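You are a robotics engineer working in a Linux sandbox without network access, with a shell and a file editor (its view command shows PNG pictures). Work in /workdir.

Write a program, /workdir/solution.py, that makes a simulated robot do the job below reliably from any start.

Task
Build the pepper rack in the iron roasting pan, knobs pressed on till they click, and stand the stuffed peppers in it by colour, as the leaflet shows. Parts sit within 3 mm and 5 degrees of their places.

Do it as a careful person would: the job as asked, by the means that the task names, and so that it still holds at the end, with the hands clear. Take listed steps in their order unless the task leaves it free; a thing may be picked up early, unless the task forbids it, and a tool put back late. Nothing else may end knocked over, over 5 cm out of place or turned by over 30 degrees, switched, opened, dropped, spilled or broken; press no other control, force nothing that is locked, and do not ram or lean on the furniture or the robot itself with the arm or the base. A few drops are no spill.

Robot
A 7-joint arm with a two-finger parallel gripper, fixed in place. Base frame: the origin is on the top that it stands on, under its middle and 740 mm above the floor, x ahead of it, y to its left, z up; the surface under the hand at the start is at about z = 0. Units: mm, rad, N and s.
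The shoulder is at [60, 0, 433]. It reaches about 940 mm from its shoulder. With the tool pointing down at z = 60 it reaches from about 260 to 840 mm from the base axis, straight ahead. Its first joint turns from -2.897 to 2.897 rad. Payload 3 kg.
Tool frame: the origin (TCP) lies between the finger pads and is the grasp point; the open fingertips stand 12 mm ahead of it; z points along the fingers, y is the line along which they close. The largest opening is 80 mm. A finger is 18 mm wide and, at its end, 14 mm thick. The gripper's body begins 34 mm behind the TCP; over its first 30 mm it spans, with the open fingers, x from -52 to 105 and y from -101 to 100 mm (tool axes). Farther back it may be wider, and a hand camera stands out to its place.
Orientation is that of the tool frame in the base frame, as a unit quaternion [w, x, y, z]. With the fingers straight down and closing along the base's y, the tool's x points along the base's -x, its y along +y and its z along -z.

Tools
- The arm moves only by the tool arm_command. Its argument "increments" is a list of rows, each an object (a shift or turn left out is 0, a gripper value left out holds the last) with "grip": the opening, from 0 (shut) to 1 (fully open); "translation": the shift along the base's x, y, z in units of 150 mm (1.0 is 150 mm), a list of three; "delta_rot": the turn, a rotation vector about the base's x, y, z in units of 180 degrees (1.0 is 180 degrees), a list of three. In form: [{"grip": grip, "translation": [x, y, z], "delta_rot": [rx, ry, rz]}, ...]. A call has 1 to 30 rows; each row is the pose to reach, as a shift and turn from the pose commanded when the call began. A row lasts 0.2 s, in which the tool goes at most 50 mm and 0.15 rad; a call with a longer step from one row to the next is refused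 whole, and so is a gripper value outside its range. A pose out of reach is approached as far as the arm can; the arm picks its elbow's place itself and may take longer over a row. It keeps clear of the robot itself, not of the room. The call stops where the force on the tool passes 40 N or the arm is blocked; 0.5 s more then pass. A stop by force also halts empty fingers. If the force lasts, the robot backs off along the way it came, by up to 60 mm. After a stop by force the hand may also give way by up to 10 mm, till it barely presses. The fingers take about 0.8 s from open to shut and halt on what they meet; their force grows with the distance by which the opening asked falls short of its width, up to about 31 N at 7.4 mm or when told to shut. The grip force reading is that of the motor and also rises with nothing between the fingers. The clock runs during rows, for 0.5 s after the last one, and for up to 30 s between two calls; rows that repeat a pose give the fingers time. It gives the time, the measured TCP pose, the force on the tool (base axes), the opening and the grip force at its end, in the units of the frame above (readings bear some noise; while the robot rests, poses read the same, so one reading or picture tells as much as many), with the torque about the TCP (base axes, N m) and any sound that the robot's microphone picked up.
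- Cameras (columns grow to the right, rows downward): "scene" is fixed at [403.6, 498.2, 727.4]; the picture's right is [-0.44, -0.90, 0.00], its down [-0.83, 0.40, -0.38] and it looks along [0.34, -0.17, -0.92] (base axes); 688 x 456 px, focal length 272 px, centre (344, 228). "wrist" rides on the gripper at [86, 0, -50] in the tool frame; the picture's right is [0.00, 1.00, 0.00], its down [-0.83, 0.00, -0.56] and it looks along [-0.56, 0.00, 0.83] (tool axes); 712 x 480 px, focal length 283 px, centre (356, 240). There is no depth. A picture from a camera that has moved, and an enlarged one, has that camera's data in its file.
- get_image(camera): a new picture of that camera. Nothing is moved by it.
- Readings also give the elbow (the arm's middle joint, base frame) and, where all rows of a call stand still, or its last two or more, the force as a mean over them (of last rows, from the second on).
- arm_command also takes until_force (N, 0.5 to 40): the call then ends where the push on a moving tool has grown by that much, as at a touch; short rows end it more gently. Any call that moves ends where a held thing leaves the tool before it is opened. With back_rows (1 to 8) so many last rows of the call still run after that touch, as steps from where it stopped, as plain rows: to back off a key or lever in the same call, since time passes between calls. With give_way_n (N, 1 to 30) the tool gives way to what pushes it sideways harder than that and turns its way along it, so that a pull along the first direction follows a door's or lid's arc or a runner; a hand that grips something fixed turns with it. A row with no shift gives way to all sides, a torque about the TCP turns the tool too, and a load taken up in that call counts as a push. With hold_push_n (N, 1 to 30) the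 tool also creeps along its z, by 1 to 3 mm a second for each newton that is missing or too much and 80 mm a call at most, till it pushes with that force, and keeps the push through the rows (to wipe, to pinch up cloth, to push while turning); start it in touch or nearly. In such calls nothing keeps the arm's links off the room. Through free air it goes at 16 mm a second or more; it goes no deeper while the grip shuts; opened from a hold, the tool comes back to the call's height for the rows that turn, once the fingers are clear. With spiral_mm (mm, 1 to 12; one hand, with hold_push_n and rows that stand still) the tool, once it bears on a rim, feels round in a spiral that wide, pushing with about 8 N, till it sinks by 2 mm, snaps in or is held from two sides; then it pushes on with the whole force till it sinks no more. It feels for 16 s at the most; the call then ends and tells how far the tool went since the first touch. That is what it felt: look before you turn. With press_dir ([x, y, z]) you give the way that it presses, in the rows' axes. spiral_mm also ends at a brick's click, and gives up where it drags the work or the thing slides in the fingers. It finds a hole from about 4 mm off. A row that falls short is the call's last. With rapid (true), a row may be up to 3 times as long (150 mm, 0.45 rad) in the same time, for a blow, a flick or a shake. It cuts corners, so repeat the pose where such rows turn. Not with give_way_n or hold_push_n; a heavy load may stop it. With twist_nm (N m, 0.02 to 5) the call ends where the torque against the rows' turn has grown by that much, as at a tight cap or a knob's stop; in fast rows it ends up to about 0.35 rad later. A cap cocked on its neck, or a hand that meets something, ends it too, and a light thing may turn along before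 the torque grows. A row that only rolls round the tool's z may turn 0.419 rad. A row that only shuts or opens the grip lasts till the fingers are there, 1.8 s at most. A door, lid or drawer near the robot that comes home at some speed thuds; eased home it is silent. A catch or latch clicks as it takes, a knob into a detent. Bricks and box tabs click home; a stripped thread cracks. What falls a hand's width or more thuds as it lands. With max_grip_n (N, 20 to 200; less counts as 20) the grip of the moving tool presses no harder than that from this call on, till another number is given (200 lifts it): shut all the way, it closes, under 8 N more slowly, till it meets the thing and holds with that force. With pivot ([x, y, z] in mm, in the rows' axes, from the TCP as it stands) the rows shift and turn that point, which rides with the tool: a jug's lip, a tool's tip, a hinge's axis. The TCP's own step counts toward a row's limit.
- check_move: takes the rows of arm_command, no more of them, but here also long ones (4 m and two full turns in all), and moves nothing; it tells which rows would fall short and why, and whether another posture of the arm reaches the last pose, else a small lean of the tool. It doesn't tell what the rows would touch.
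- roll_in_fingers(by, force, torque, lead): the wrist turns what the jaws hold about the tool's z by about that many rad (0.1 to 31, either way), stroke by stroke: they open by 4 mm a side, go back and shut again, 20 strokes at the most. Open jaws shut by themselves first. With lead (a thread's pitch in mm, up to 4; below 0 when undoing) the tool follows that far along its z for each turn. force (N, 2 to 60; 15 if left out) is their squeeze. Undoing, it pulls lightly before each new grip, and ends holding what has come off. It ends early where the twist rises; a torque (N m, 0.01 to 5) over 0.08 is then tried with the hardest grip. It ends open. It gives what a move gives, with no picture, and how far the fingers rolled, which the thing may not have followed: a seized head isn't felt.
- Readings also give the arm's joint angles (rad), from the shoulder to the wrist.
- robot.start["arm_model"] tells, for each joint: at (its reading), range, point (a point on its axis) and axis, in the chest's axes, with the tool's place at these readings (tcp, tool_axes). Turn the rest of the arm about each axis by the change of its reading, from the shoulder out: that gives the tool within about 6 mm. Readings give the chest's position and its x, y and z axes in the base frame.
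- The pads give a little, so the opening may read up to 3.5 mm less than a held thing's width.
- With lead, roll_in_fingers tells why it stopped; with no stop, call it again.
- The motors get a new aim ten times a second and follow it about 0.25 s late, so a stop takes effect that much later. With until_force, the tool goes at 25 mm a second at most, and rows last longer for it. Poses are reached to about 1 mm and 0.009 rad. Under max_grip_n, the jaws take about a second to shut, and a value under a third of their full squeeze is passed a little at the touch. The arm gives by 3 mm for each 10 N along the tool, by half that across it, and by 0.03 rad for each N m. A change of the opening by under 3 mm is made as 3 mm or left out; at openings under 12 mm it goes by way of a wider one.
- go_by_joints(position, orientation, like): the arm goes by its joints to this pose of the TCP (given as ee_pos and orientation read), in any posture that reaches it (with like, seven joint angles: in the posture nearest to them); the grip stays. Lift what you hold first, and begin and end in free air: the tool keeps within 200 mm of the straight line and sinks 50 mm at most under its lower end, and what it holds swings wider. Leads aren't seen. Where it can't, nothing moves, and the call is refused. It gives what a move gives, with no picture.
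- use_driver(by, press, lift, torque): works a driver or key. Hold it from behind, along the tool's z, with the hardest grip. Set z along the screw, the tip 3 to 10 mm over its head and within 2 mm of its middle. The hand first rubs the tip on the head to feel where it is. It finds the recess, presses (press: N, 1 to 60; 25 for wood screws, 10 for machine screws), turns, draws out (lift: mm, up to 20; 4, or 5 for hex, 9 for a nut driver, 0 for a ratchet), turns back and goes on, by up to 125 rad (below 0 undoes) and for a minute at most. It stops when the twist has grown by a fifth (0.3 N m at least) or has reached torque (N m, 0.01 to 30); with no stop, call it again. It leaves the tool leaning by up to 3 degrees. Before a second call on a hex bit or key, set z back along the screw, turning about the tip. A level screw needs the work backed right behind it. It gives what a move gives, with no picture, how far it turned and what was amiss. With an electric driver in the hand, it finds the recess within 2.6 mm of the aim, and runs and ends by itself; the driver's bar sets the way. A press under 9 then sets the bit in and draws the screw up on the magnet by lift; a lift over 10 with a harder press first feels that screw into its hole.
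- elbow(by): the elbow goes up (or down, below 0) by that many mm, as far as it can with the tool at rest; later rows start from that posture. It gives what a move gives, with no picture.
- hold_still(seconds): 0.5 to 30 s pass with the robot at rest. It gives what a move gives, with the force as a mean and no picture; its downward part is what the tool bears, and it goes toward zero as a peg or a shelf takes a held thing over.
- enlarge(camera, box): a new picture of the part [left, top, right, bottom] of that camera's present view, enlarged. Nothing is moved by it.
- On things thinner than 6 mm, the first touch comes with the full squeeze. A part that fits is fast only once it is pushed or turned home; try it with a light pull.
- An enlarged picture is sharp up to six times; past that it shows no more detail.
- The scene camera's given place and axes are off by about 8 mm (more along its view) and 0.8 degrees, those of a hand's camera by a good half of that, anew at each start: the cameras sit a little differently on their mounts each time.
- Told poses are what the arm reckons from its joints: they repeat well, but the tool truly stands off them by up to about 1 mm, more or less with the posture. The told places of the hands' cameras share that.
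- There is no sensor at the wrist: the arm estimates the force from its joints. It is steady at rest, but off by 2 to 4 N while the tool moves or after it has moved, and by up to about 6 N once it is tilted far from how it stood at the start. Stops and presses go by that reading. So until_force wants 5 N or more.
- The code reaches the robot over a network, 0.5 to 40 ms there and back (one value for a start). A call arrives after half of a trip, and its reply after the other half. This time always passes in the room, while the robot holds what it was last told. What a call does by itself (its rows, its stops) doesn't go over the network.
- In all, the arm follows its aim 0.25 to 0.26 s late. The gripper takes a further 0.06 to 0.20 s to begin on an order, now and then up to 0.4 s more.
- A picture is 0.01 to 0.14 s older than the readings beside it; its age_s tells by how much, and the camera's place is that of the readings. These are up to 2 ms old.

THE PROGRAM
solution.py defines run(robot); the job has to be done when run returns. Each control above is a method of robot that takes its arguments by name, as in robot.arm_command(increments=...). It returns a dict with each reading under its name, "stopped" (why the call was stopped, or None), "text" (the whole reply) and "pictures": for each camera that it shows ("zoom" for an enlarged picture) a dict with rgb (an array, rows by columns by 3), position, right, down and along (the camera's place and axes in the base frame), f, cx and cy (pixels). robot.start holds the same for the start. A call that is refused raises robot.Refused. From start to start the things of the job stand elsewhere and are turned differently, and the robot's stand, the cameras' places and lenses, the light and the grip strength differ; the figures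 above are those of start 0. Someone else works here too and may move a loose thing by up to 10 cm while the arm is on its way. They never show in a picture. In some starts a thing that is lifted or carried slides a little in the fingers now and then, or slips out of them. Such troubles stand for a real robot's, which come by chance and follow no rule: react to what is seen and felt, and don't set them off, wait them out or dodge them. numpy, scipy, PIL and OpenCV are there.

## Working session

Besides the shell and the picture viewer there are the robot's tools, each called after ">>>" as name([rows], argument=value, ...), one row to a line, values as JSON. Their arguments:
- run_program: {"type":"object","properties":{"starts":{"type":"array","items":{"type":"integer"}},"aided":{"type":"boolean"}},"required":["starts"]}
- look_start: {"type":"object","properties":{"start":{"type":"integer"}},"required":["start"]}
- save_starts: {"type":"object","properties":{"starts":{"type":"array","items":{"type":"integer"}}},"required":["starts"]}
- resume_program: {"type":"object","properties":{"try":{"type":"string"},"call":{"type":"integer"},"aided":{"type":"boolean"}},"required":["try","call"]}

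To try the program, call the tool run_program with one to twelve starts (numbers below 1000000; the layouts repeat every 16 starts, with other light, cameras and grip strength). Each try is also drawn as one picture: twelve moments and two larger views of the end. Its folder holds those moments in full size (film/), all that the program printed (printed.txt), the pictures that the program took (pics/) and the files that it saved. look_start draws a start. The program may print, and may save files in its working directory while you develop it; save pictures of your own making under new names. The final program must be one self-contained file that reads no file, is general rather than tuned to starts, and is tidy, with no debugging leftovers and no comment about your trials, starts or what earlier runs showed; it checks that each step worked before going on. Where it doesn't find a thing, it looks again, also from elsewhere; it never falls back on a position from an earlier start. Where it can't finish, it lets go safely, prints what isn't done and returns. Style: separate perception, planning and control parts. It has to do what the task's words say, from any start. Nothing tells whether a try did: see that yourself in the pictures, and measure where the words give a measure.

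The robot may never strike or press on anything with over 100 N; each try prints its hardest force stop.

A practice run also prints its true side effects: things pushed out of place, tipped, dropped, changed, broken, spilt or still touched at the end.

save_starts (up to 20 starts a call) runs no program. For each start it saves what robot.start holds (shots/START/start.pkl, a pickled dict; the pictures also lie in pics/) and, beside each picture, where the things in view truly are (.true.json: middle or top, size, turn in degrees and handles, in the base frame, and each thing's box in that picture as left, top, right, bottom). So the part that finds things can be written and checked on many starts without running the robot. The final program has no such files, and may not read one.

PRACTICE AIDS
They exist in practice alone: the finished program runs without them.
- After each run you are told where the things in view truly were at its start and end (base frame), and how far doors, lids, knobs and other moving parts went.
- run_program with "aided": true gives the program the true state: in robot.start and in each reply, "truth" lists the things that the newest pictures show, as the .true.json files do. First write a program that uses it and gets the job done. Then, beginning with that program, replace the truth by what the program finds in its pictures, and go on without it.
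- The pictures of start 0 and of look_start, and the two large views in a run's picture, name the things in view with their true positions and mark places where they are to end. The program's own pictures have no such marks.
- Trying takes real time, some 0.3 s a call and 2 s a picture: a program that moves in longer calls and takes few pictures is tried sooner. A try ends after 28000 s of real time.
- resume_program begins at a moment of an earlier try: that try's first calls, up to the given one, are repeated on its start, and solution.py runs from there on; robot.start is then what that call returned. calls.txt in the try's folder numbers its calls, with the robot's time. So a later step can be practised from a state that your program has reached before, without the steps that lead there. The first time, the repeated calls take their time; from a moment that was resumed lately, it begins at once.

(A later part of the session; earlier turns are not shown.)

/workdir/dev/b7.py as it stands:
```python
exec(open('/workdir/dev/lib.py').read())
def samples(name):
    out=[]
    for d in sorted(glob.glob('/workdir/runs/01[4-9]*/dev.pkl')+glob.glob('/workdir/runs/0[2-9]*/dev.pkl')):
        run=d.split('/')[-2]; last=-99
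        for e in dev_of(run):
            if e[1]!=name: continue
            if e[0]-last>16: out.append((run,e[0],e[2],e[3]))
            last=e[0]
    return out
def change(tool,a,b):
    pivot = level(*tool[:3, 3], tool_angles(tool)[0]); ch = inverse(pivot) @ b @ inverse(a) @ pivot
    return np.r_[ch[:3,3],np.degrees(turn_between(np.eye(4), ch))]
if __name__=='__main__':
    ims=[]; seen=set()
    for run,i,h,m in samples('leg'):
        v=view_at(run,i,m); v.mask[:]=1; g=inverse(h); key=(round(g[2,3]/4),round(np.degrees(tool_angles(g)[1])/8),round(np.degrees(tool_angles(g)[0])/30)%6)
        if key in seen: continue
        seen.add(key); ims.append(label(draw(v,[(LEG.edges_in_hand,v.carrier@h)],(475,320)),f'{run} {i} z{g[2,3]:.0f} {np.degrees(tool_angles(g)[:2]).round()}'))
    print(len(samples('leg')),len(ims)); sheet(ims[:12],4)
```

```bash
cd /workdir && cat mk.sh dev/hooks.py dev/spy.py dev/drop.py dev/lib.py dev/ed.py dev/q.py; ls; ls dev
```

```text
#!/bin/bash
cd /workdir; cat src/*.py "$@" > solution.py; python -m py_compile solution.py && wc -l solution.py

# ---- practice only: prints the measures behind each decision
DEV = []
def _r(a, n=1): return np.round(a, n).tolist()
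_locate = locate
_in_find = [0]
def locate(thing, views, world, slack=4.0, mount_freedom=FIXED):
    r, c = _locate(thing, views, world, slack, mount_freedom)
    if _in_find[0]: _in_find.append((round(float(r.support), 2), round(float(c), 2), *r.pose[:2, 3].round().astype(int).tolist()))
    else: print(" see", thing.name, "sup %.2f clear %.2f doubt %.2f" % (r.support, c, r.doubt), _r((r.pose - thing.pose)[:2, 3]), _r(np.degrees(wrap(yaw_of(r.pose) - yaw_of(thing.pose)))))
    return r, c
_find = find
def find(kind, views, world, centre, radius, count=1, *a, **k):
    _in_find[:] = [1]
    try: found = _find(kind, views, world, centre, radius, count, *a, **k)
    finally: _in_find[0] = 0
    print("find", kind.name, len(found), "of", count, [(t.colour or "")[:1] + str(t.pose[:3, 3].round().astype(int).tolist()) for t, _ in found], "|", _in_find[1:count + 4])
    return found
_fih = fit_in_hand
def fit_in_hand(hold, view):
    r = _fih(hold, view); tool = view.carrier
    pivot = level(*tool[:3, 3], tool_angles(tool)[0]); ch = inverse(pivot) @ r.pose @ inverse(tool @ hold.pose) @ pivot
    print(" hand", hold.part.name, "sup %.2f doubt %.2f" % (r.support, r.doubt), _r(ch[:3, 3]), _r(np.degrees(turn_between(np.eye(4), ch))))
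    DEV.append((len(LOG) - 1, hold.part.kind.name, hold.pose, view.camera.mount, hold.grasp.play, tool, r.pose))
    return r
def _d(kind, T): return f"{transform(T, kind.middle).round().astype(int).tolist()} az{np.degrees(np.arctan2(T[1,2],T[0,2])):.0f} tilt{np.degrees(tilt_of(T)):.0f}"
_refit = refit
_in_ff = [0]
def refit(part, views, world, slack):
    r, c = _refit(part, views, world, slack)
    if _in_ff[0]: _in_ff.append(f"{r.support:.2f}/{c:.2f}{_d(part.kind, r.pose)}")
    else: print(" refit", part.name, "sup %.2f clear %.2f doubt %.2f ev %.0f" % (r.support, c, r.doubt, r.evidence), _d(part.kind, r.pose), len(views))
    return r, c
_ff = find_fallen
def find_fallen(part, views, world, centre, radius, ceiling):
    _in_ff[:] = [1]
    try: found = _ff(part, views, world, centre, radius, ceiling)
    finally: _in_ff[0] = 0
    print("fallen", part.name, radius, len(found), " ".join(_in_ff[1:4]))
    return found
_take = Job.take
def _take2(self, t):
    g = t.grasp
    print("TAKE", t.part.name, round(t.cost, 1), _r(np.degrees(polar(t.pick)[3:6]), 0), _r(np.degrees(polar(t.place)[3:5]), 0), _r(g.tool[:3, 3]), "" if g in t.part.kind.grasps else f"phi{np.degrees(tool_angles(g.tool)[1]):.0f} slant{g.slant is not None} to {_d(t.part.kind, t.spot.pose)}", self.arm.reading["time_s"])
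    _take(self, t)
Job.take = _take2
_let = Job.let_go
def _let2(self, spot, final):
    print(" seated", _r((self.arm.pose - self.placing(spot))[:3, 3]), self.arm.sounds, final)
    _let(self, spot, final)
Job.let_go = _let2
_run0 = run
def run(robot):
    try: _run0(robot)
    finally:
        robot.get_image(camera="scene"); _pk.dump(DEV, open("dev.pkl", "wb"))


# ---- practice only: logs every call and hides the truth from the program
import pickle as _pk, traceback as _tb, time as _tm
_real_run = run
LOG = []
class _Spy:
    def __init__(s, robot):
        s._r = robot; s.Refused = robot.Refused
        s.start = {k: v for k, v in robot.start.items() if k != "truth"}
        s._keep("start", {}, robot.start)
    def _keep(s, name, kw, r):
        r = dict(r)
        if r.get("pictures"):
            r["pictures"] = {c: {k: v for k, v in dict(p).items() if k != "rgb"} for c, p in r["pictures"].items()}
        LOG.append((name, kw, r))
    def __getattr__(s, name):
        def call(**kw):
            try: r = getattr(s._r, name)(**kw)
            except s.Refused as e:
                LOG.append((name, kw, {"refused": str(e)})); raise
            s._keep(name, kw, r)
            return {k: v for k, v in r.items() if k != "truth"}
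        return call
def run(robot):
    import sys, io, contextlib
    class Tee(io.TextIOBase):
        def write(s, t):
            if t.strip() and (not LINES or LINES[-1].endswith("\n")): LINES.append(f"[{len(LOG)-1}] ")
            LINES.append(t); return len(t)
    LINES = []
    t0 = _tm.process_time()
    try:
        with contextlib.redirect_stdout(Tee()):
            _real_run(_Spy(robot))
    except Exception:
        LINES.append(_tb.format_exc())
    finally:
        _pk.dump(LOG, open("log.pkl", "wb"))
        text = "".join(LINES); open("out.txt", "w").write(text)
        print("cpu", round(_tm.process_time() - t0), "calls", len(LOG), "|".join(l[:70] for l in text.splitlines() if "etback" in l or "Giving" in l or "Error" in l or "is built" in l)[-300:])

# ---- practice only: lets parts fall on purpose
_deliver = Job.deliver
_plan = {}
def _deliver2(self, wished, seats):
    arm, hold = self.arm, self.world.hold
    if not _plan:
        rng = _plan["rng"] = np.random.default_rng(int(abs(arm.robot.start["ee_pos"][0] * 1000)) + SEED)
        _plan["when"] = {int(rng.integers(*span)) for span in SPANS}
    rng, n = _plan["rng"], len(self.world.built)
    if wished is not None and n in _plan["when"]:
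        _plan["when"].remove(n)
        goal = raised(self.planner.placings(hold, wished)[0], hold.part.kind.hover)
        route = next(self.planner.routes(arm.aim, goal, arm.opening, self.mover.load))
        k = 0 if rng.random() < 0.55 else int(rng.integers(0, len(route)))
        if k: arm.follow(route[:k])
        way = np.r_[rng.normal(size=2), 0]; way *= rng.uniform(5, 16) / norm(way)
        print("DROP", hold.part.name, k, "of", len(route), _r(arm.aim[:3, 3], 0))
        rows = np.array([frame(way * s + (0, 0, -2 * abs(s))) @ arm.aim for s in (1, 2, 1, 0)])
        arm.command(rows, min(80, hold.grasp.width + 8) if hold.part.kind is not PLATE else 80)
        arm.grip(hold.grasp.opening)
        raise Setback("dropped on purpose")
    return _deliver(self, wished, seats)
Job.deliver = _deliver2
import glob,pickle,json,os,time,sys
import numpy as np
for _f in sorted(glob.glob('/workdir/src/*.py')): exec(compile(open(_f).read(),_f,'exec'))
np.set_printoptions(suppress=True,linewidth=200,precision=2)
def draw(view,items,size=None):
    im=view.rgb[:,:,::-1].copy(); im[view.mask==0]=(im[view.mask==0]*0.6+[60,0,60]).astype(np.uint8)
    for edges,pose in items:
        for e in edges:
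            P,_=e.trace(pose,view)
            for u in view.project(transform(pose,P)):
                if abs(u).max()<3000: cv2.circle(im,tuple((u*16).astype(int).tolist()),12,(255,255,0),-1,cv2.LINE_AA,4)
    return im if size is None else cv2.resize(im,size,interpolation=cv2.INTER_AREA)
def sheet(ims,cols,out='/workdir/m0.png'):
    ims=[cv2.resize(i,ims[0].shape[1::-1]) for i in ims]
    while len(ims)%cols: ims.append(0*ims[0])
    cv2.imwrite(out,np.vstack([np.hstack(ims[i:i+cols]) for i in range(0,len(ims),cols)]))
def label(im,t): cv2.putText(im,str(t),(3,16),0,0.55,(255,0,255),2); return im
def xyt(T): return np.r_[T[:3,3],np.degrees(yaw_of(T))].round(1)
def load_log(run):
    run="/workdir/runs/"+run
    log=pickle.load(open(run+'/log.pkl','rb')); files=sorted((f for f in glob.glob(run+'/pics/*.png')),key=lambda f:int(os.path.basename(f).split('_')[0]))
    files=[f for f in files if not os.path.basename(f).startswith('000_')]
    k=0
    for i,(n,kw,r) in enumerate(log):
        for c,p in (r.get('pictures') or {}).items():
            if i==0: p['file']=f'{run}/pics/000_{c}.png'
            else: p['file']=files[k]; k+=1
    return log
def with_rgb(r):
    r=dict(r)
    if r.get('pictures'): r['pictures']={c:dict(p,rgb=cv2.imread(p['file'])[:,:,::-1].copy()) for c,p in r['pictures'].items()}
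    return r
class EndOfLog(BaseException): pass
class Replay:
    """feeds a logged run back to the program"""
    class Refused(Exception): pass
    def __init__(s,run,stop=None):
        s.log=load_log(run); s.i=0; s.start=with_rgb(s.log[0][2]); s.stop=stop or len(s.log)
    def __getattr__(s,name):
        def call(**kw):
            s.i+=1
            if s.i>=min(s.stop,len(s.log)): raise EndOfLog
            n,k,r=s.log[s.i]
            if n!=name: raise EndOfLog(f'diverged at {s.i}: {name} for {n}')
            if 'refused' in r: raise s.Refused(r['refused'])
            return with_rgb(r)
        return call
def pics(run,idx,cols=3,size=(534,360),out='/workdir/m0.png'):
    log=load_log(run); ims=[]
    for i in idx:
        for p in (log[i][2].get('pictures') or {}).values(): ims.append(label(cv2.resize(cv2.imread(p['file']),size,interpolation=cv2.INTER_AREA),i))
    sheet(ims,cols,out)
def calls(run,a=0,b=None):
    for i,(n,kw,r) in list(enumerate(load_log(run)))[a:b]:
        if n in('get_image','enlarge'): print(i,n); continue
        o={k:v for k,v in kw.items() if k not in('increments','position','orientation','like')}
        print(i,n[:8],len(kw.get('increments',[])),o or '',r.get('time_s'),r.get('ee_pos'),r.get('wrist_force'),r.get('gripper_width'),r.get('heard') or '',(r.get('stopped') or r.get('refused') or '')[:150],[k for k in r if k.startswith('out of')] or '', r['text'][:120] if n=='check_move' else '')
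_LOGS={}
def L(run):
    if run not in _LOGS: _LOGS[run]=load_log(run)
    return _LOGS[run]
def last_reading(run,i):
    return next(r for n,k,r in L(run)[i::-1] if 'ee_pos' in r)
def told_mount(run):
    s=L(run)[0][2]; tool=frame(s['ee_pos'],Rotation.from_matrix(np.transpose(s['arm_model']['tool_axes'])).as_rotvec())
    return inverse(tool)@camera_pose(s['pictures']['wrist'])
def view_at(run,i,mount):
    p=list(with_rgb(L(run)[i][2])['pictures'].values())[0]; r=last_reading(run,i)
    tool=camera_pose(p)@inverse(told_mount(run)); tool[:3,3]=r['ee_pos']
    return View(p,Camera(mount),tool).without([transform(tool,box_corners(*s)) for s in finger_spans(r['gripper_width'])])
def dev_of(run): return pickle.load(open(f'/workdir/runs/{run}/dev.pkl','rb'))
KINDS={k.name:k for k in(LEG,PLATE,KNOB,PEPPER)}
def tv(t): return np.r_[t['centre'],t.get('yaw') or 0,t.get('tilt') or 0]
def truth_at(run,i,name=''):
    return [(t['name'],tv(t).tolist()) for t in (L(run)[i][2].get('truth') or []) if name in t['name']]
def truth_moves(run,name='',limit=25):
    """places of things that were not seen before"""
    seen={}; n=0
    for i,(c,k,r) in enumerate(L(run)):
        for t in r.get('truth') or []:
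            p=tv(t); old=seen.setdefault(t['name'],[])
            if name in t['name'] and all(norm(p[:3]-o[:3])>3 or abs(p[4]-o[4])>3 for o in old):
                old.append(p)
                if i>0 and n<limit: n+=1; print(' ',i,t['name'],p)
TRUE_NAME={'leg':'rack leg','plate':'holed plate','knob':'wooden knob','pepper':'stuffed pepper','pan':'iron roasting pan'}
CENTRE_Z={'leg':30,'plate':6.5,'knob':16,'pepper':35,'pan':10}
def pose_of(r):
    w,x,y,z=r['orientation']; return frame(r['ee_pos'],Rotation.from_quat([x,y,z,w]).as_rotvec())
def carries(run):
    """for each spell in which something is held: rows of (call, part centre in a level frame at the TCP, yaw from heading, tilt)"""
    out=[]; cur=None
    for i,(n,k,r) in enumerate(L(run)):
        if 'ee_pos' not in r: continue
        if r['finger_force']>8 and r['gripper_width']>3:
            T=pose_of(r); ts=[t for t in r.get('truth') or [] if t['name'] in list(TRUE_NAME.values())[:4]]
            if not ts: continue
            t=min(ts,key=lambda t:norm(tv(t)[:3]-T[:3,3]+[0,0,15])); p=tv(t)
            if norm(p[:3]-T[:3,3])>45: continue
            h=tool_angles(T)[0]; loc=transform(inverse(level(*T[:3,3],h)),p[:3])
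            if cur is None: cur=(t['name'],[]); out.append(cur)
            cur[1].append(np.r_[i,loc,np.degrees(wrap(np.radians(p[3])-h)),p[4],r['gripper_width']])
        elif r['finger_force']<4 or r['gripper_width']<3: cur=None
    return [(n,np.array(a)) for n,a in out]
def slides(run,lim=1.9):
    for n,a in carries(run):
        d=a[:,1:]-a[0,1:]; d[:,3]=(d[:,3]+90)%180-90
        if n in('stuffed pepper','wooden knob'): d[:,3]=0
        big=(np.abs(d[:,:3]).max(1)>lim+0.5)|(np.abs(d[:,3:5]).max(1)>lim+0.2)
        if big.any(): j=big.argmax(); print(' ',run,n,'calls',int(a[0,0]),int(a[j-1,0]),int(a[j,0]),int(a[-1,0]),'first',d[j].round(1),'last',d[-1].round(1))
RUNS=['014_start0','016_start1','016_start2','014_start3','014_start5','016_start22','015_start7','016_start24','009_start9','014_start10','016_start11','016_start12','009_start13','015_start14','014_start15']
def image_calls(run): return [i for i,(n,k,r) in enumerate(L(run)) if n=='get_image' and 'wrist' in r['pictures']]
def views_from(run,idx,cam):
    vs=[view_at(run,i,cam.mount) for i in idx]
    for v in vs: v.camera=cam
    return vs
def calibrated(run):
    """camera, scan views, close views and a world with pan and plate, from a logged survey (cached)"""
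    f=f'/workdir/dev/cal_{run}.pkl'; cam=Camera(told_mount(run)); idx=image_calls(run)
    vs=views_from(run,idx[:8],cam); cs=views_from(run,idx[8:13],cam) if run[:3]>'013' else []; w=World()
    if not os.path.exists(f):
        lm=PAN.least_merit; PAN.least_merit=.3
        (pan,r),=find(PAN,vs,w,(250,0),620,mount_freedom=MOUNT_ERROR); cam.mount=cam.mount@r.mount_error; w.set_pan(pan); PAN.least_merit=lm
        (plate,r),=find(PLATE,vs,w,(250,0),620,mount_freedom=MOUNT_ERROR); cam.mount=cam.mount@r.mount_error
        r,c=locate(plate,cs+vs,w,9,MOUNT_ERROR); cam.mount=cam.mount@r.mount_error
        pickle.dump((cam.mount,locate(pan,vs,w,6)[0].pose,r.pose),open(f,'wb'))
    cam.mount,a,b=pickle.load(open(f,'rb')); w=World(); w.set_pan(Thing(PAN,a)); w.add(Thing(PLATE,b))
    return cam,vs,cs,w
def pmap(f,items):
    from multiprocessing import Pool
    with Pool(2) as p:
        for o in p.imap(f,items): print(o,flush=True)
def edit(p,pairs):
    p='/workdir/'+p; s=open(p).read()
    for a,b in pairs:
        if isinstance(a,tuple):
            i=s.index(a[0]); j=s.index(a[1],i) if a[1] else len(s); s=s[:i]+b+s[j:]
        else:
            assert s.count(a)==1,(p,a,s.count(a)); s=s.replace(a,b)
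    open(p,'w').write(s)
exec(open('/workdir/dev/lib.py').read()); exec(sys.argv[1])
__pycache__
dev
m0.png
m1.png
m2.png
m3.png
mk.sh
mont.py
pics
runs
shots
solution.py
src
src_v1
src_v2
start0
b1.py
b10.py
b11.py
b2.py
b3.py
b4.py
b5.py
b6.py
b7.py
b8.py
b9.py
cal_009_start13.pkl
cal_009_start9.pkl
cal_014_start0.pkl
cal_014_start10.pkl
cal_014_start15.pkl
cal_014_start3.pkl
cal_014_start5.pkl
cal_015_start11.pkl
cal_015_start12.pkl
cal_015_start14.pkl
cal_015_start22.pkl
cal_015_start24.pkl
cal_015_start7.pkl
cal_016_start1.pkl
cal_016_start11.pkl
cal_016_start12.pkl
cal_016_start2.pkl
cal_016_start22.pkl
cal_016_start24.pkl
cal_017_start1.pkl
cal_017_start11.pkl
cal_017_start8.pkl
checks.pkl
drop.py
ed.py
exp3.py
exp5.py
exp6.py
exp_lib.py
hooks.py
leaflets.pkl
lib.py
m1.py
m1b.py
m2.py
m3.py
m4.py
m5.py
m6.py
m7.py
meas.py
meas2.py
mount4.npy
panx.npy
q.py
r1.py
show.py
spy.py
stats.py
t1.py
t10.py
t11.py
t2.py
t3.py
t4.py
t5.py
t6.py
t7.py
t8.py
t9.py
w1.py
w2.py
world_009_start13.pkl
world_009_start9.pkl
world_014_start0.pkl
world_014_start10.pkl
world_014_start15.pkl
world_014_start3.pkl
world_014_start5.pkl
world_015_start14.pkl
world_015_start7.pkl
world_016_start1.pkl
world_016_start11.pkl
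world_016_start12.pkl
world_016_start2.pkl
world_016_start22.pkl
world_016_start24.pkl
world_017_start1.pkl
world_017_start11.pkl
world_017_start8.pkl
```

```bash
cd /workdir && ls runs | tail -30 | tr '\n' ' '; echo; cut -c1-170 runs/018_start2/out.txt | head -90
```

```text
014_start15 014_start3 014_start5 015_start1 015_start11 015_start12 015_start14 015_start2 015_start22 015_start24 015_start7 016_start1 016_start11 016_start12 016_start2 016_start22 016_start24 017_start1 017_start11 017_start12 017_start13 017_start4 017_start6 017_start8 017_start9 018_start1 018_start11 018_start12 018_start2 018_start8 
[16] find pan 1 of 1 ['[396, 1, 0]'] | [(0.93, 0.87, 396, 1), (0.58, 0.61, 432, 31), (0.7, 0.48, 373, -16), (0.46, 0.22, 619, 232)]
[16] find plate 1 of 1 ['[238, -294, 22]'] | [(0.97, 0.94, 238, -294), (0.65, 0.73, 228, -246), (0.8, 0.71, 201, -328), (0.72, 0.65, 275, -261)]
[16] find leaflet 1 of 1 ['[561, -127, 0]'] | [(0.94, 0.49, 561, -127), (0.94, 0.49, 561, -127), (0.35, 0.57, 491, -26), (0.26, 0.59, 578, 47)]
[31]  see plate sup 0.99 clear 0.97 doubt 0.27 [0.3, -0.5] -0.0
[31] find leg 2 of 2 ['[216, -113, 8]', '[164, -159, 8]'] | [(0.91, 0.81, 164, -159), (1.0, 0.83, 216, -113), (0.6, 0.6, 151, -144), (0.63, 0.6, 204, -99), (0.62, 0.56, 1
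[31] find knob 1 of 2 ['[104, -225, 8]'] | [(0.99, 0.77, 104, -225), (0.47, 0.79, 48, -307)]
[34] find knob 0 of 1 [] | [(0.66, 0.55, 113, -232)]
[38] find knob 0 of 1 [] | [(0.52, 0.73, 48, -307), (0.66, 0.49, 112, -233)]
[42] find knob 0 of 1 [] | [(0.54, 0.72, 49, -309), (0.42, 0.0, 111, -230)]
[46]  see pan sup 1.00 clear 0.90 doubt 0.10 [-0.0, -1.5] -0.2
[46] find pepper 11 of 11 ['g[503, 177, 5]', 'r[542, 138, 5]', 'r[622, 138, 5]', 'g[582, 177, 5]', 'g[582, 256, 5]', 'y[542, 217, 5]', 'r[621, 216, 5]', 'y[582, 98, 5]', 
[49] find pepper 11 of 11 ['r[621, 216, 5]', 'g[582, 177, 5]', 'r[622, 296, 5]', 'g[700, 216, 5]', 'g[502, 177, 5]', 'y[661, 256, 5]', 'r[621, 137, 5]', 'y[581, 98, 5]', 
[53]  see pan sup 1.00 clear 0.90 doubt 0.11 [0.3, -0.1] -0.0
[66] find knob 0 of 2 [] | [(0.44, 0.83, 44, -303)]
[66] fallen knob 140 5 0.82/0.87[39, -306, 15] az-138 tilt88 0.68/0.00[102, -224, -7] az6 tilt118 0.82/0.87[39, -306, 15] az-138 tilt88
[75]  refit knob sup 0.97 clear 0.84 doubt 0.27 ev 194 [39, -306, 13] az-138 tilt85 3
[75]  see plate sup 1.00 clear 0.90 doubt 0.07 [0.5, -0.2] -0.1
[75]  see leg sup 0.99 clear 0.89 doubt 0.11 [0.3, -0.3] -0.1
[75]  see leg sup 0.84 clear 0.85 doubt 0.13 [0.2, -0.2] 0.2
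[75]  see knob sup 1.00 clear 0.87 doubt 0.11 [0.8, -0.4] 0.0
[79] TAKE leg 6.3 [2.0, -30.0, -0.0] [-46.0, -30.0] [0.0, 0.0, 56.0]  113.5
[80]  see leg sup 0.85 clear 0.87 doubt 0.08 [0.0, -0.3] 0.4
[89]  hand leg sup 0.88 doubt 0.21 [0.0, -0.2, 0.4] [0.0, 0.0, 0.1]
[90]  see pan sup 1.00 clear 0.85 doubt 0.12 [0.4, 0.4] 0.0
[94]  seated [-0.0, 0.0, 0.3] [] True
[98]  see pan sup 0.90 clear 0.88 doubt 0.10 [-0.9, -0.3] -0.0
[98]  see leg sup 0.98 clear 0.87 doubt 0.10 [0.0, 0.2] 0.1
[103] TAKE leg 2.8 [9.0, -42.0, 0.0] [-35.0, -42.0] [0.0, 0.0, 43.0]  138.1
[104]  see leg sup 0.73 clear 0.74 doubt 0.07 [0.3, -0.8] 0.1
[114]  hand leg sup 0.64 doubt 0.32 [-1.1, -0.3, -5.5] [-0.0, 0.0, 1.9]
[115]  see pan sup 0.72 clear 0.82 doubt 0.10 [0.4, -0.1] -0.0
[118]  hand leg sup 0.64 doubt 0.22 [-1.6, 0.3, -5.6] [0.0, 0.0, 0.0]
[119]  see pan sup 0.86 clear 0.85 doubt 0.12 [-0.0, 0.0] -0.0
[122]  hand leg sup 0.59 doubt 0.23 [-0.0, 0.0, 0.1] [-0.0, 0.0, -0.0]
[123]  see pan sup 0.99 clear 0.84 doubt 0.13 [-0.2, -0.6] -0.1
[126] Setback: the leg did not go home.
[129]  hand leg sup 0.68 doubt 0.20 [-0.1, -0.1, 0.5] [-0.0, -0.0, 0.5]
[130]  see pan sup 0.98 clear 0.84 doubt 0.12 [0.2, 0.3] 0.0
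[133]  seated [2.2, -3.7, 4.0] [] True
[137]  see pan sup 0.96 clear 0.80 doubt 0.10 [-0.4, 0.3] -0.0
[137]  see leg sup 0.82 clear 0.65 doubt 0.10 [-0.7, 0.7] 0.2
[141] TAKE plate 1.4 [11.0, -0.0, 0.0] [-52.0, -0.0] [0.0, 0.0, 3.0]  173.9
[142]  see plate sup 0.94 clear 0.87 doubt 0.11 [-0.2, -0.0] 0.1
[152]  hand plate sup 0.83 doubt 0.08 [-0.6, -1.2, 1.0] [0.4, 0.1, -0.0]
[153]  see pan sup 0.92 clear 0.78 doubt 0.36 [-0.1, -0.0] 0.1
[158] Setback: the plate did not go home.
[161]  hand plate sup 0.39 doubt 0.13 [1.5, 1.4, 0.1] [-0.3, -0.4, -0.0]
[162]  see pan sup 0.92 clear 0.78 doubt 0.34 [0.0, 0.3] -0.0
[167] Setback: the plate slipped out of the fingers.
[173]  see pan sup 0.61 clear 0.39 doubt 0.15 [-0.5, 0.0] -0.0
[173] find pan 0 of 1 [] | [(0.54, 0.33, 395, 0), (0.51, 0.55, 299, -72), (0.45, 0.46, 296, -49), (0.42, 0.35, 290, -4)]
[176]  see pan sup 0.50 clear 0.37 doubt 0.25 [-0.6, -1.0] 0.0
[176] find pan 0 of 1 [] | [(0.52, 0.54, 449, 118), (0.56, 0.53, 419, 120), (0.45, 0.42, 422, -106), (0.51, 0.49, 313, -91)]
[179]  see pan sup 0.68 clear 0.57 doubt 0.39 [-0.3, -0.0] -0.1
[188] find plate 0 of 2 [] | []
[188] fallen plate 140 0 0.31/0.30[305, -73, 2] az-1 tilt40 0.34/0.03[317, -72, 32] az117 tilt36 0.37/0.33[321, -66, 21] az89 tilt40
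[204] find plate 0 of 2 [] | [(0.26, 0.28, 110, -196)]
[204] fallen plate 520 0 0.49/0.10[122, 111, 0] az-174 tilt51 0.20/0.41[84, 112, 7] az0 tilt0 0.33/0.41[90, 99, 29] az2 tilt14
[204] A plate was not found.
[204] Setback: there is no other plate.
[210]  see pan sup 0.62 clear 0.43 doubt 0.15 [-0.2, -0.2] 0.1
[210] find pan 0 of 1 [] | [(0.54, 0.37, 395, 0), (0.52, 0.54, 299, -72), (0.48, 0.45, 296, -51), (0.19, 0.31, 294, 3)]
[213]  see pan sup 0.45 clear 0.37 doubt 0.53 [2.8, 1.9] 0.1
[213] find pan 0 of 1 [] | [(0.28, 0.54, 448, 118), (0.5, 0.49, 419, 117), (0.45, 0.39, 442, -109), (0.35, 0.43, 401, 4)]
[216]  see pan sup 0.68 clear 0.55 doubt 0.34 [0.0, 0.0] -0.0
[225] find plate 0 of 2 [] | []
[225] fallen plate 140 0 0.29/0.40[487, 87, 18] az0 tilt0 0.38/0.31[493, 102, 7] az80 tilt8 0.31/0.04[467, 98, 61] az60 tilt41
[241] find plate 0 of 2 [] | []
[241] fallen plate 520 0 0.48/0.03[377, 21, 23] az75 tilt27 0.57/0.14[111, 88, -19] az-179 tilt47 0.30/0.39[84, 87, 18] az2 tilt14
[241] A plate was not found.
[241] Setback: there is no other plate.
[247]  see pan sup 0.60 clear 0.39 doubt 0.15 [-0.2, -0.2] 0.1
[247] find pan 0 of 1 [] | [(0.53, 0.34, 395, 0), (0.56, 0.51, 299, -71), (0.47, 0.46, 296, -47), (0.34, 0.44, 528, -16)]
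[250]  see pan sup 0.50 clear 0.39 doubt 0.32 [0.1, -0.4] 0.1
[250] find pan 0 of 1 [] | [(0.36, 0.55, 451, 117), (0.51, 0.49, 421, 114), (0.41, 0.42, 399, 3), (0.53, 0.45, 307, -91)]
[253]  see pan sup 0.67 clear 0.56 doubt 0.36 [-0.0, 0.1] 0.0
[262] find plate 0 of 2 [] | []
[262] fallen plate 140 0 0.33/0.22[319, -75, 19] az75 tilt28 0.46/0.13[319, -73, 6] az89 tilt41 0.31/0.18[317, -94, 0] az1 tilt25
[278] find plate 0 of 2 [] | [(0.24, -0.05, 559, 142), (0.25, 0.34, 592, 154)]
[278] fallen plate 520 2 0.52/0.13[109, 116, -16] az-178 tilt44 0.41/0.49[96, 118, 40] az2 tilt14 0.60/0.08[114, 108, -21] az-179 tilt54
[296]  refit plate sup 0.00 clear 0.00 doubt 20.00 ev 0 [101, 103, 51] az9 tilt20 3
[305]  refit plate sup 0.00 clear 0.00 doubt 20.00 ev 0 [107, 93, 53] az24 tilt43 3
[305] A plate was not found.
[305] Setback: there is no other plate.
[310]  see pan sup 0.62 clear 0.40 doubt 0.15 [-0.3, -0.2] 0.0
[310] find pan 0 of 1 [] | [(0.54, 0.33, 395, 0), (0.49, 0.5, 298, -67), (0.53, 0.55, 300, -88), (0.37, 0.47, 524, 10)]
[313]  see pan sup 0.50 clear 0.38 doubt 0.32 [0.1, -0.4] 0.1
[313] find pan 0 of 1 [] | [(0.26, 0.59, 466, 113), (0.49, 0.53, 443, 111), (0.51, 0.42, 406, -105), (0.47, 0.37, 438, -109)]
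[316]  see pan sup 0.67 clear 0.55 doubt 0.34 [-0.1, -0.3] 0.0
[325] find plate 0 of 2 [] | []
```

```bash
cd /workdir && grep -h " hand " runs/018_start*/out.txt | cut -c1-120 | awk '{ $1=""; print }' | sort | head -120
```

```text
 hand green pepper sup 0.54 doubt 0.24 [-0.1, -0.2, 0.8] [0.4, 0.6, -0.0]
 hand green pepper sup 0.55 doubt 0.30 [3.6, -0.3, 0.5] [0.6, 3.6, 0.0]
 hand green pepper sup 0.56 doubt 0.28 [3.4, -0.2, -3.7] [0.2, 2.4, -0.0]
 hand green pepper sup 0.59 doubt 0.21 [-0.0, 0.3, 0.4] [0.2, 0.9, 0.0]
 hand green pepper sup 0.60 doubt 0.16 [-5.8, 0.9, 11.2] [-0.5, -3.5, -0.0]
 hand green pepper sup 0.61 doubt 0.17 [-0.4, 0.5, 0.3] [-0.4, 0.2, 0.0]
 hand green pepper sup 0.61 doubt 0.20 [-0.6, 0.1, 1.2] [-0.1, -0.3, 0.0]
 hand green pepper sup 0.61 doubt 0.25 [-4.5, 0.0, 2.6] [-0.1, -2.9, 0.0]
 hand green pepper sup 0.62 doubt 0.24 [-4.6, 0.1, 2.6] [-0.1, -3.0, -0.0]
 hand green pepper sup 0.63 doubt 0.17 [-5.7, 0.8, 11.1] [-0.7, -3.5, -0.0]
 hand green pepper sup 0.64 doubt 0.16 [-0.7, 0.3, 1.1] [-0.4, -0.6, 0.0]
 hand green pepper sup 0.64 doubt 0.22 [-1.1, -0.1, 2.1] [-0.0, -0.4, -0.0]
 hand green pepper sup 0.64 doubt 0.22 [-2.0, 1.7, 3.7] [-1.8, -0.9, 0.0]
 hand green pepper sup 0.66 doubt 0.20 [-0.1, 0.6, -0.9] [-0.1, 0.7, -0.0]
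 hand green pepper sup 0.66 doubt 0.26 [3.0, -0.5, -10.0] [-0.3, 2.5, -0.0]
 hand green pepper sup 0.67 doubt 0.23 [0.7, -0.7, -0.9] [0.3, 0.5, -0.0]
 hand green pepper sup 0.68 doubt 0.14 [-0.4, -0.2, 0.1] [0.3, 0.5, -0.0]
 hand green pepper sup 0.68 doubt 0.16 [0.1, -0.1, -0.0] [-0.1, 0.6, 0.0]
 hand green pepper sup 0.68 doubt 0.21 [-0.1, -0.5, -0.1] [0.1, -0.3, 0.0]
 hand green pepper sup 0.68 doubt 0.23 [0.5, -0.8, -0.5] [0.5, 0.2, 0.0]
 hand green pepper sup 0.69 doubt 0.23 [0.7, -0.1, -0.7] [0.3, 0.1, 0.0]
 hand green pepper sup 0.70 doubt 0.17 [0.4, -0.1, -0.7] [0.0, -0.1, -0.0]
 hand green pepper sup 0.71 doubt 0.19 [-0.1, -0.0, -0.0] [-0.0, 0.3, 0.0]
 hand green pepper sup 0.71 doubt 0.20 [-1.6, -1.1, -4.1] [1.2, -2.8, 0.0]
 hand green pepper sup 0.71 doubt 0.20 [3.6, -0.6, -12.9] [0.5, 1.9, 0.0]
 hand green pepper sup 0.72 doubt 0.19 [1.8, -0.6, -1.0] [1.3, 0.3, -0.0]
 hand green pepper sup 0.76 doubt 0.18 [-0.1, -0.2, 0.8] [0.4, 0.6, -0.0]
 hand green pepper sup 0.76 doubt 0.21 [4.7, 0.0, -3.4] [-1.2, 3.5, -0.0]
 hand green pepper sup 0.77 doubt 0.18 [-0.4, 0.4, -0.0] [-0.3, 0.5, -0.0]
 hand green pepper sup 0.77 doubt 0.20 [4.4, 0.0, -3.2] [0.1, 3.1, 0.0]
 hand green pepper sup 0.80 doubt 0.21 [-0.0, 0.1, 0.1] [-0.0, -0.1, 0.0]
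 hand green pepper sup 0.83 doubt 0.19 [2.5, -0.0, -1.8] [-0.0, 2.1, -0.0]
 hand knob sup 0.91 doubt 0.37 [-0.6, 0.2, -0.0] [-0.0, 0.2, -0.0]
 hand knob sup 0.96 doubt 0.24 [-0.4, -0.3, 1.1] [0.1, 0.1, -0.0]
 hand knob sup 0.96 doubt 0.40 [1.0, 0.4, -1.2] [1.0, 1.8, 0.0]
 hand knob sup 0.96 doubt 0.42 [-0.9, -0.2, 1.7] [0.5, -1.5, -0.0]
 hand knob sup 0.98 doubt 0.19 [0.4, 0.2, 0.3] [0.0, 3.4, -0.0]
 hand knob sup 0.98 doubt 0.31 [-1.2, 0.6, 1.8] [-6.9, -13.7, -0.5]
 hand knob sup 1.00 doubt 0.16 [0.0, 0.0, 0.0] [-0.1, -0.1, 0.3]
 hand knob sup 1.00 doubt 0.16 [0.4, 0.3, -1.4] [-2.3, 4.6, 0.5]
 hand knob sup 1.00 doubt 0.19 [0.0, -0.1, -0.0] [0.2, 0.1, -0.0]
 hand knob sup 1.00 doubt 0.20 [0.1, 0.0, -0.1] [-0.1, -0.0, 0.0]
 hand knob sup 1.00 doubt 0.21 [-0.8, -0.2, 1.2] [0.1, -0.1, 0.0]
 hand knob sup 1.00 doubt 0.21 [0.4, -0.3, 0.4] [-0.0, 3.3, -0.0]
 hand knob sup 1.00 doubt 0.28 [-0.6, 0.1, 0.5] [-0.1, -0.1, 0.0]
 hand leg sup 0.59 doubt 0.23 [-0.0, 0.0, 0.1] [-0.0, 0.0, -0.0]
 hand leg sup 0.63 doubt 0.24 [0.0, 0.6, -0.4] [0.0, 0.0, -0.1]
 hand leg sup 0.64 doubt 0.22 [-1.6, 0.3, -5.6] [0.0, 0.0, 0.0]
 hand leg sup 0.64 doubt 0.32 [-1.1, -0.3, -5.5] [-0.0, 0.0, 1.9]
 hand leg sup 0.65 doubt 0.29 [-1.4, -0.2, 3.5] [0.0, 0.0, 0.0]
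 hand leg sup 0.68 doubt 0.20 [-0.1, -0.1, 0.5] [-0.0, -0.0, 0.5]
 hand leg sup 0.69 doubt 0.24 [0.1, -0.4, -0.6] [0.0, 0.0, -0.3]
 hand leg sup 0.69 doubt 0.26 [0.1, -0.0, -0.2] [-0.0, 0.0, 0.5]
 hand leg sup 0.70 doubt 0.22 [0.2, 0.2, 0.4] [-0.0, -0.0, 0.4]
 hand leg sup 0.77 doubt 0.30 [0.0, 0.1, 0.2] [0.0, -0.0, -0.0]
 hand leg sup 0.78 doubt 0.23 [0.6, 0.1, 0.1] [0.0, 0.0, 0.1]
 hand leg sup 0.80 doubt 0.10 [0.8, -0.1, -0.1] [0.0, -0.0, 0.1]
 hand leg sup 0.83 doubt 0.19 [-0.2, 0.3, -0.2] [-0.0, -0.0, -0.1]
 hand leg sup 0.84 doubt 0.07 [0.5, -0.1, -0.4] [-0.0, 0.0, -0.2]
 hand leg sup 0.88 doubt 0.21 [0.0, -0.2, 0.4] [0.0, 0.0, 0.1]
 hand plate sup 0.39 doubt 0.13 [1.5, 1.4, 0.1] [-0.3, -0.4, -0.0]
 hand plate sup 0.78 doubt 0.11 [0.3, -0.0, 0.3] [0.2, 0.0, -0.0]
 hand plate sup 0.83 doubt 0.08 [-0.6, -1.2, 1.0] [0.4, 0.1, -0.0]
 hand plate sup 0.85 doubt 0.10 [-0.2, -1.2, 0.5] [0.3, 0.2, 0.0]
 hand plate sup 0.87 doubt 0.09 [0.2, 0.2, 0.6] [-0.1, -0.1, 0.0]
 hand plate sup 0.87 doubt 0.10 [0.2, -0.3, -0.1] [-0.1, 0.0, -0.0]
 hand red pepper sup 0.55 doubt 0.18 [-0.5, -0.7, 0.4] [0.3, 0.5, -0.0]
 hand red pepper sup 0.58 doubt 0.19 [-0.1, -0.3, 1.4] [-0.1, 0.7, -0.0]
 hand red pepper sup 0.58 doubt 0.21 [-0.2, 0.5, 0.7] [-0.0, 0.5, 0.0]
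 hand red pepper sup 0.64 doubt 0.20 [1.2, -1.1, -1.3] [0.9, 0.7, -0.0]
 hand red pepper sup 0.67 doubt 0.17 [-0.2, 0.4, -0.6] [-0.3, 0.6, 0.0]
 hand red pepper sup 0.68 doubt 0.19 [-0.1, -1.2, -0.2] [1.1, 0.7, -0.0]
 hand red pepper sup 0.68 doubt 0.19 [-0.2, 0.0, -0.3] [0.2, 0.3, 0.0]
 hand red pepper sup 0.69 doubt 0.15 [-0.3, -0.5, 0.5] [0.5, -1.0, 0.0]
 hand red pepper sup 0.69 doubt 0.17 [-2.2, 0.3, 3.4] [-0.2, -1.1, -0.0]
 hand red pepper sup 0.69 doubt 0.27 [0.0, 0.9, -0.4] [-0.8, 0.8, -0.0]
 hand red pepper sup 0.73 doubt 0.21 [-0.1, -0.3, 0.1] [0.5, 0.3, 0.0]
 hand red pepper sup 0.74 doubt 0.20 [-0.3, 0.6, -0.3] [-0.4, 0.2, 0.0]
 hand red pepper sup 0.75 doubt 0.20 [-0.3, -0.6, 0.1] [0.7, 0.2, -0.0]
 hand red pepper sup 0.76 doubt 0.19 [-0.6, -0.3, 0.2] [0.2, 0.0, -0.0]
 hand red pepper sup 0.77 doubt 0.19 [-0.4, -0.2, 0.0] [-0.1, 0.0, 0.0]
 hand red pepper sup 0.77 doubt 0.24 [0.7, 0.4, -0.9] [-0.2, 0.4, -0.0]
 hand red pepper sup 0.78 doubt 0.19 [-0.7, -0.8, -0.0] [0.7, -0.0, -0.0]
 hand red pepper sup 0.79 doubt 0.16 [2.8, 0.2, -4.0] [-0.4, 1.6, -0.0]
 hand yellow pepper sup 0.54 doubt 0.19 [-0.4, 0.1, 0.5] [-0.1, -0.0, 0.0]
 hand yellow pepper sup 0.58 doubt 0.23 [-0.5, 0.3, 1.3] [-0.2, 0.6, -0.0]
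 hand yellow pepper sup 0.58 doubt 0.26 [-0.3, -0.2, 0.9] [-0.2, 0.2, 0.0]
 hand yellow pepper sup 0.62 doubt 0.21 [-0.0, 0.2, 0.1] [-0.2, 0.6, -0.0]
 hand yellow pepper sup 0.66 doubt 0.18 [-0.2, -0.4, 0.1] [-0.1, 0.6, -0.0]
 hand yellow pepper sup 0.67 doubt 0.22 [-0.1, -0.1, -0.3] [0.2, -0.1, -0.0]
 hand yellow pepper sup 0.71 doubt 0.19 [-0.1, 0.4, 0.2] [-0.8, 0.4, -0.0]
 hand yellow pepper sup 0.71 doubt 0.20 [-0.1, -0.1, -0.6] [-0.5, 0.4, -0.0]
 hand yellow pepper sup 0.76 doubt 0.20 [0.1, -0.4, -0.3] [0.4, -0.1, 0.0]
 hand yellow pepper sup 0.78 doubt 0.20 [1.3, -0.1, -0.9] [-0.3, 0.8, 0.0]
 hand yellow pepper sup 0.79 doubt 0.19 [-0.2, -0.5, 0.1] [0.1, 0.0, 0.0]
 hand yellow pepper sup 0.79 doubt 0.20 [-0.1, -0.2, 0.1] [-0.3, 0.1, 0.0]
```

```bash
cd /workdir && cat dev/b11.py; OMP_NUM_THREADS=1 python dev/q.py "
import glob
for d in sorted(glob.glob('runs/01[4-8]_*')):
    r=os.path.basename(d)
    try: slides(r)
    except Exception as e: print(r,'err',repr(e)[:60])
" | cut -c1-200 | head -60
```

```text
exec(open('/workdir/dev/b7.py').read().split("if __name__")[0])
body,pin=LEG.pieces
top,side=outline(3.45,54.4,0.1,40),outline(19.4,54.4,0.1,4)
sides=[frame((0,0,20),(0,t,0)) for t in (np.pi/2,-np.pi/2)]
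T=Rim([top],70,None,crowding=5); SS=[Rim([side],90,None,f) for f in sides]
V={'top':[T],'top+pin+sides':[T,Silhouette([pin],30)]+SS,'top+pin+tip+sides':[T,Silhouette([pin],30),Rim([circle(1.7,60)],16,None)]+SS,
   'top+sil+tip':[T,Silhouette([body,pin],60),Rim([circle(1.7,60)],16,None)]}
SLID={'017_start12':(67,(0,-.2,-6.7),2.2),'017_start13':(58,(0,-.2,-3.4),2.2)}
S=[s for s in samples('leg') if s[0] not in('016_start1','015_start1','014_start1') and not (s[0]=='017_start12' and s[1]>70)]
def one(a):
    name,fr,starts=a; rng=np.random.default_rng(0); res={}; extra=''
    for run,i,h,m in S:
        if run[:3]<='016' and run not in ('015_start11',): 
            try: m=calibrated(run)[0].mount
            except Exception: pass
        v=view_at(run,i,m); tool=v.carrier; true=tool@h; g=inverse(h); spin=0.08*(g[2,3]>50)
        piv=level(*tool[:3,3],tool_angles(tool)[0]); slid=run in SLID and SLID[run][0]==i
        for k in range(1 if slid else 2):
            d=frame((0,0,rng.uniform(2,10)),(0,0,spin*.5*rng.normal())) if k else np.eye(4)
            guess=piv@d@inverse(piv)@true
            r=max((fit(V[name],raised(guess,-dz),[v.without([])],(),(fr[0],fr[1],fr[2],0.0,fr[3],max(spin,0.01)),3.0,piv) for dz in starts),key=lambda r:r.support)
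            if slid: extra+=f' {change(tool,true,r.pose).round(1)}'; continue
            e=transform(r.pose,[(0,-55,0),(0,55,0)])-transform(true,[(0,-55,0),(0,55,0)])
            res.setdefault((spin>0,k>0),[]).append((np.abs(norm(e[:,:2],axis=1)).max(),np.abs(e[:,2]).max(),r.support))
    return f'{name:18}{fr} '+' | '.join(f'{"pin" if k[0] else "flat"}{"*" if k[1] else ""} '+str(np.percentile(np.array(x)[:,:2],[50,90],axis=0).T.ravel().round(1))+' %.2f'%np.median(np.array(x)[:,2]) for k,x in sorted(res.items()))+'\n     '+extra
if __name__=='__main__':
    pmap(one,[(n,f,(0,4,8)) for n in V for f in ((1,0.5,3,0),(0.3,0.3,3,0))])
  014_start0 stuffed pepper calls 195 206 207 207 first [-1.1  0.8 12.   0.  -1.   0. ] last [-1.1  0.8 12.   0.  -1.   0. ]
  014_start10 stuffed pepper calls 197 208 209 209 first [-0.3 -1.1 12.1  0.  -1.   0. ] last [-0.3 -1.1 12.1  0.  -1.   0. ]
  014_start15 stuffed pepper calls 197 208 209 209 first [-1.2 -0.5 12.6  0.   0.  -0.1] last [-1.2 -0.5 12.6  0.   0.  -0.1]
  014_start3 stuffed pepper calls 197 208 209 209 first [-1.7 -0.5 12.2  0.   0.   0. ] last [-1.7 -0.5 12.2  0.   0.   0. ]
  015_start1 rack leg calls 60 63 66 79 first [ 0.2  0.9 -1.1  3.7  0.   0. ] last [-0.   0.5 -1.3  4.9  0.   0. ]
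  015_start14 stuffed pepper calls 221 230 231 231 first [-0.6  1.2 12.1  0.   0.   0. ] last [-0.6  1.2 12.1  0.   0.   0. ]
  015_start22 stuffed pepper calls 180 190 191 191 first [-0.1 -0.1 11.7  0.   0.   0. ] last [-0.1 -0.1 11.7  0.   0.   0. ]
  015_start7 stuffed pepper calls 209 220 221 221 first [-0.1 -0.6 11.9  0.   0.   0. ] last [-0.1 -0.6 11.9  0.   0.   0. ]
  016_start1 rack leg calls 94 113 117 152 first [ 2.9 -0.2  0.6  0.6  4.   0. ] last [ 0.4  0.2  0.1 -3.8 -2.   0. ]
  016_start1 rack leg calls 199 203 207 248 first [ 3.8  1.4  1.1 -0.6 17.   0. ] last [-4.1 -0.3  1.1 -0.9 16.   0. ]
  016_start1 rack leg calls 261 269 271 311 first [ 0.7 -0.1  2.1  0.5 17.   0. ] last [ 1.   0.6  2.   0.5 17.   0. ]
  016_start22 rack leg calls 76 80 84 94 first [-2.4  0.4  0.6 -0.7  9.   0. ] last [-4.  -0.   0.8 -0.4 17.   0. ]
  016_start22 stuffed pepper calls 211 221 222 222 first [-1.2 -0.5 11.8  0.   0.   0. ] last [-1.2 -0.5 11.8  0.   0.   0. ]
  016_start22 stuffed pepper calls 261 265 269 276 first [-11.7  -0.5   2.5   0.   25.    0. ] last [ 0.7 -0.2 -0.5  0.   1.   0. ]
  016_start24 rack leg calls 94 98 102 116 first [-3.7  0.1  0.8  0.  19.   0. ] last [-4.2 -0.2  1.4  0.3 19.   0. ]
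  016_start24 stuffed pepper calls 219 223 227 238 first [-12.    0.8   2.7   0.   25.    0. ] last [ 0.1  0.1 -0.2  0.   1.   0. ]
  016_start24 stuffed pepper calls 274 282 283 283 first [-1.8 -0.3 12.   0.  -1.   0. ] last [-1.8 -0.3 12.   0.  -1.   0. ]
  016_start24 stuffed pepper calls 424 428 432 439 first [-11.1   0.4   2.7   0.   25.   -0.4] last [ 0.2  0.9 -0.   0.   1.  -0.4]
  017_start12 rack leg calls 61 63 65 362 first [ 0.1 -0.4 -6.7  2.4  1.   0. ] last [-0.  -0.4 -8.7  1.   0.  -0.4]
  017_start13 rack leg calls 53 55 57 73 first [-0.1 -0.3 -3.4  2.1  0.  -0.2] last [-0.5 -0.7 -3.7  1.2  2.  -0.2]
  017_start13 stuffed pepper calls 213 223 224 224 first [-1.1 -0.3 12.   0.   0.  -0.2] last [-1.1 -0.3 12.   0.   0.  -0.2]
  017_start13 stuffed pepper calls 261 265 269 276 first [-11.3   0.6   2.6   0.   24.    0. ] last [ 0.8  0.4  0.3  0.  -1.   0. ]
  017_start4 stuffed pepper calls 185 194 195 195 first [ 0.2 -0.1 11.8  0.   0.   0. ] last [ 0.2 -0.1 11.8  0.   0.   0. ]
  017_start4 stuffed pepper calls 237 241 245 252 first [-11.3   0.    2.3   0.   26.    0. ] last [ 0.1 -1.2 -0.3  0.   1.   0. ]
  017_start4 stuffed pepper calls 339 343 347 354 first [-11.1   0.6   2.4   0.   25.    0. ] last [-0.7  0.5 -0.3  0.   0.   0. ]
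  017_start6 wooden knob calls 121 125 126 137 first [-0.1 -0.2 -0.   0.   5.   0. ] last [ 0.4 -0.4 -0.4  0.   2.   0. ]
  017_start6 stuffed pepper calls 209 219 220 220 first [ 0.7 -1.7 11.4  0.  -1.  -0.7] last [ 0.7 -1.7 11.4  0.  -1.  -0.7]
  017_start6 stuffed pepper calls 259 263 267 274 first [-11.2  -0.4   2.4   0.   25.    0. ] last [ 0.2  0.2 -0.3  0.   0.   0. ]
  017_start9 stuffed pepper calls 202 211 212 212 first [-0.4  1.8 12.3  0.   0.   0. ] last [-0.4  1.8 12.3  0.   0.   0. ]
  017_start9 stuffed pepper calls 226 235 236 238 first [-0.5 -2.5  0.1  0.   0.   0. ] last [-0.3 -1.9  0.2  0.   1.   0. ]
  017_start9 stuffed pepper calls 399 403 404 410 first [ 1.2 -2.5 -0.   0.   0.   0. ] last [ 1.3 -2.8 -0.1  0.   1.   0. ]
  018_start1 stuffed pepper calls 216 223 224 224 first [-1.  -0.4 12.   0.   0.   0. ] last [-1.  -0.4 12.   0.   0.   0. ]
  018_start11 stuffed pepper calls 233 242 243 243 first [-1.3  0.5 11.9  0.  -1.   0. ] last [-1.3  0.5 11.9  0.  -1.   0. ]
  018_start11 stuffed pepper calls 412 416 420 428 first [-11.5  -0.2   1.9   0.   25.   -0.3] last [-0.4  0.1 -0.1  0.   0.  -0.3]
  018_start12 stuffed pepper calls 214 223 224 224 first [-0.3 -0.8 12.1  0.   0.   0. ] last [-0.3 -0.8 12.1  0.   0.   0. ]
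  018_start2 rack leg calls 109 110 111 133 first [ 6.7 -0.2 -4.9  0.7 35.   0. ] last [ 1.7  0.2 -6.5  0.8  9.   0. ]
  018_start2 holed plate calls 147 156 157 665 first [-0.3  0.5  2.7 -0.8  7.  -0.2] last [ 14.1  -1.   14.3   0.6  26.  -28.8]
  018_start8 stuffed pepper calls 267 276 277 277 first [-1.2 -0.3 12.   0.   0.   0. ] last [-1.2 -0.3 12.   0.   0.   0. ]
  018_start8 stuffed pepper calls 315 319 323 330 first [-3.7 -0.6  0.2  0.  10.   0. ] last [ 0.1 -1.   0.1  0.   0.   0. ]
  018_start8 stuffed pepper calls 346 351 355 404 first [ 2.1  0.5 -0.8  0.   3.   0. ] last [ 0.2  0.9 -1.3  0.   2.  -0.4]
  018_start8 stuffed pepper calls 418 422 426 433 first [-4.  -0.3  0.3  0.   9.   0. ] last [ 0.2 -0.6 -0.2  0.  -1.   0. ]
```

```bash
cd /workdir && cat dev/b7.py | head -30; python dev/q.py "
for r in ['016_start1','017_start1','018_start1']:
    d=dev_of(r); print(r,len(d),[type(x).__name__ for x in d[0]], d[0][:2])
"
```

```text
exec(open('/workdir/dev/lib.py').read())
def samples(name):
    out=[]
    for d in sorted(glob.glob('/workdir/runs/01[4-9]*/dev.pkl')+glob.glob('/workdir/runs/0[2-9]*/dev.pkl')):
        run=d.split('/')[-2]; last=-99
        for e in dev_of(run):
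            if e[1]!=name: continue
            if e[0]-last>16: out.append((run,e[0],e[2],e[3]))
            last=e[0]
    return out
def change(tool,a,b):
    pivot = level(*tool[:3, 3], tool_angles(tool)[0]); ch = inverse(pivot) @ b @ inverse(a) @ pivot
    return np.r_[ch[:3,3],np.degrees(turn_between(np.eye(4), ch))]
if __name__=='__main__':
    ims=[]; seen=set()
    for run,i,h,m in samples('leg'):
        v=view_at(run,i,m); v.mask[:]=1; g=inverse(h); key=(round(g[2,3]/4),round(np.degrees(tool_angles(g)[1])/8),round(np.degrees(tool_angles(g)[0])/30)%6)
        if key in seen: continue
        seen.add(key); ims.append(label(draw(v,[(LEG.edges_in_hand,v.carrier@h)],(475,320)),f'{run} {i} z{g[2,3]:.0f} {np.degrees(tool_angles(g)[:2]).round()}'))
    print(len(samples('leg')),len(ims)); sheet(ims[:12],4)
016_start1 15 ['int', 'str', 'ndarray', 'ndarray', 'float', 'ndarray', 'ndarray'] (102, 'leg')
017_start1 1 ['int', 'str', 'ndarray', 'ndarray', 'float', 'ndarray', 'ndarray'] (103, 'leg')
018_start1 16 ['int', 'str', 'ndarray', 'ndarray', 'tuple', 'ndarray', 'ndarray'] (70, 'leg')
```

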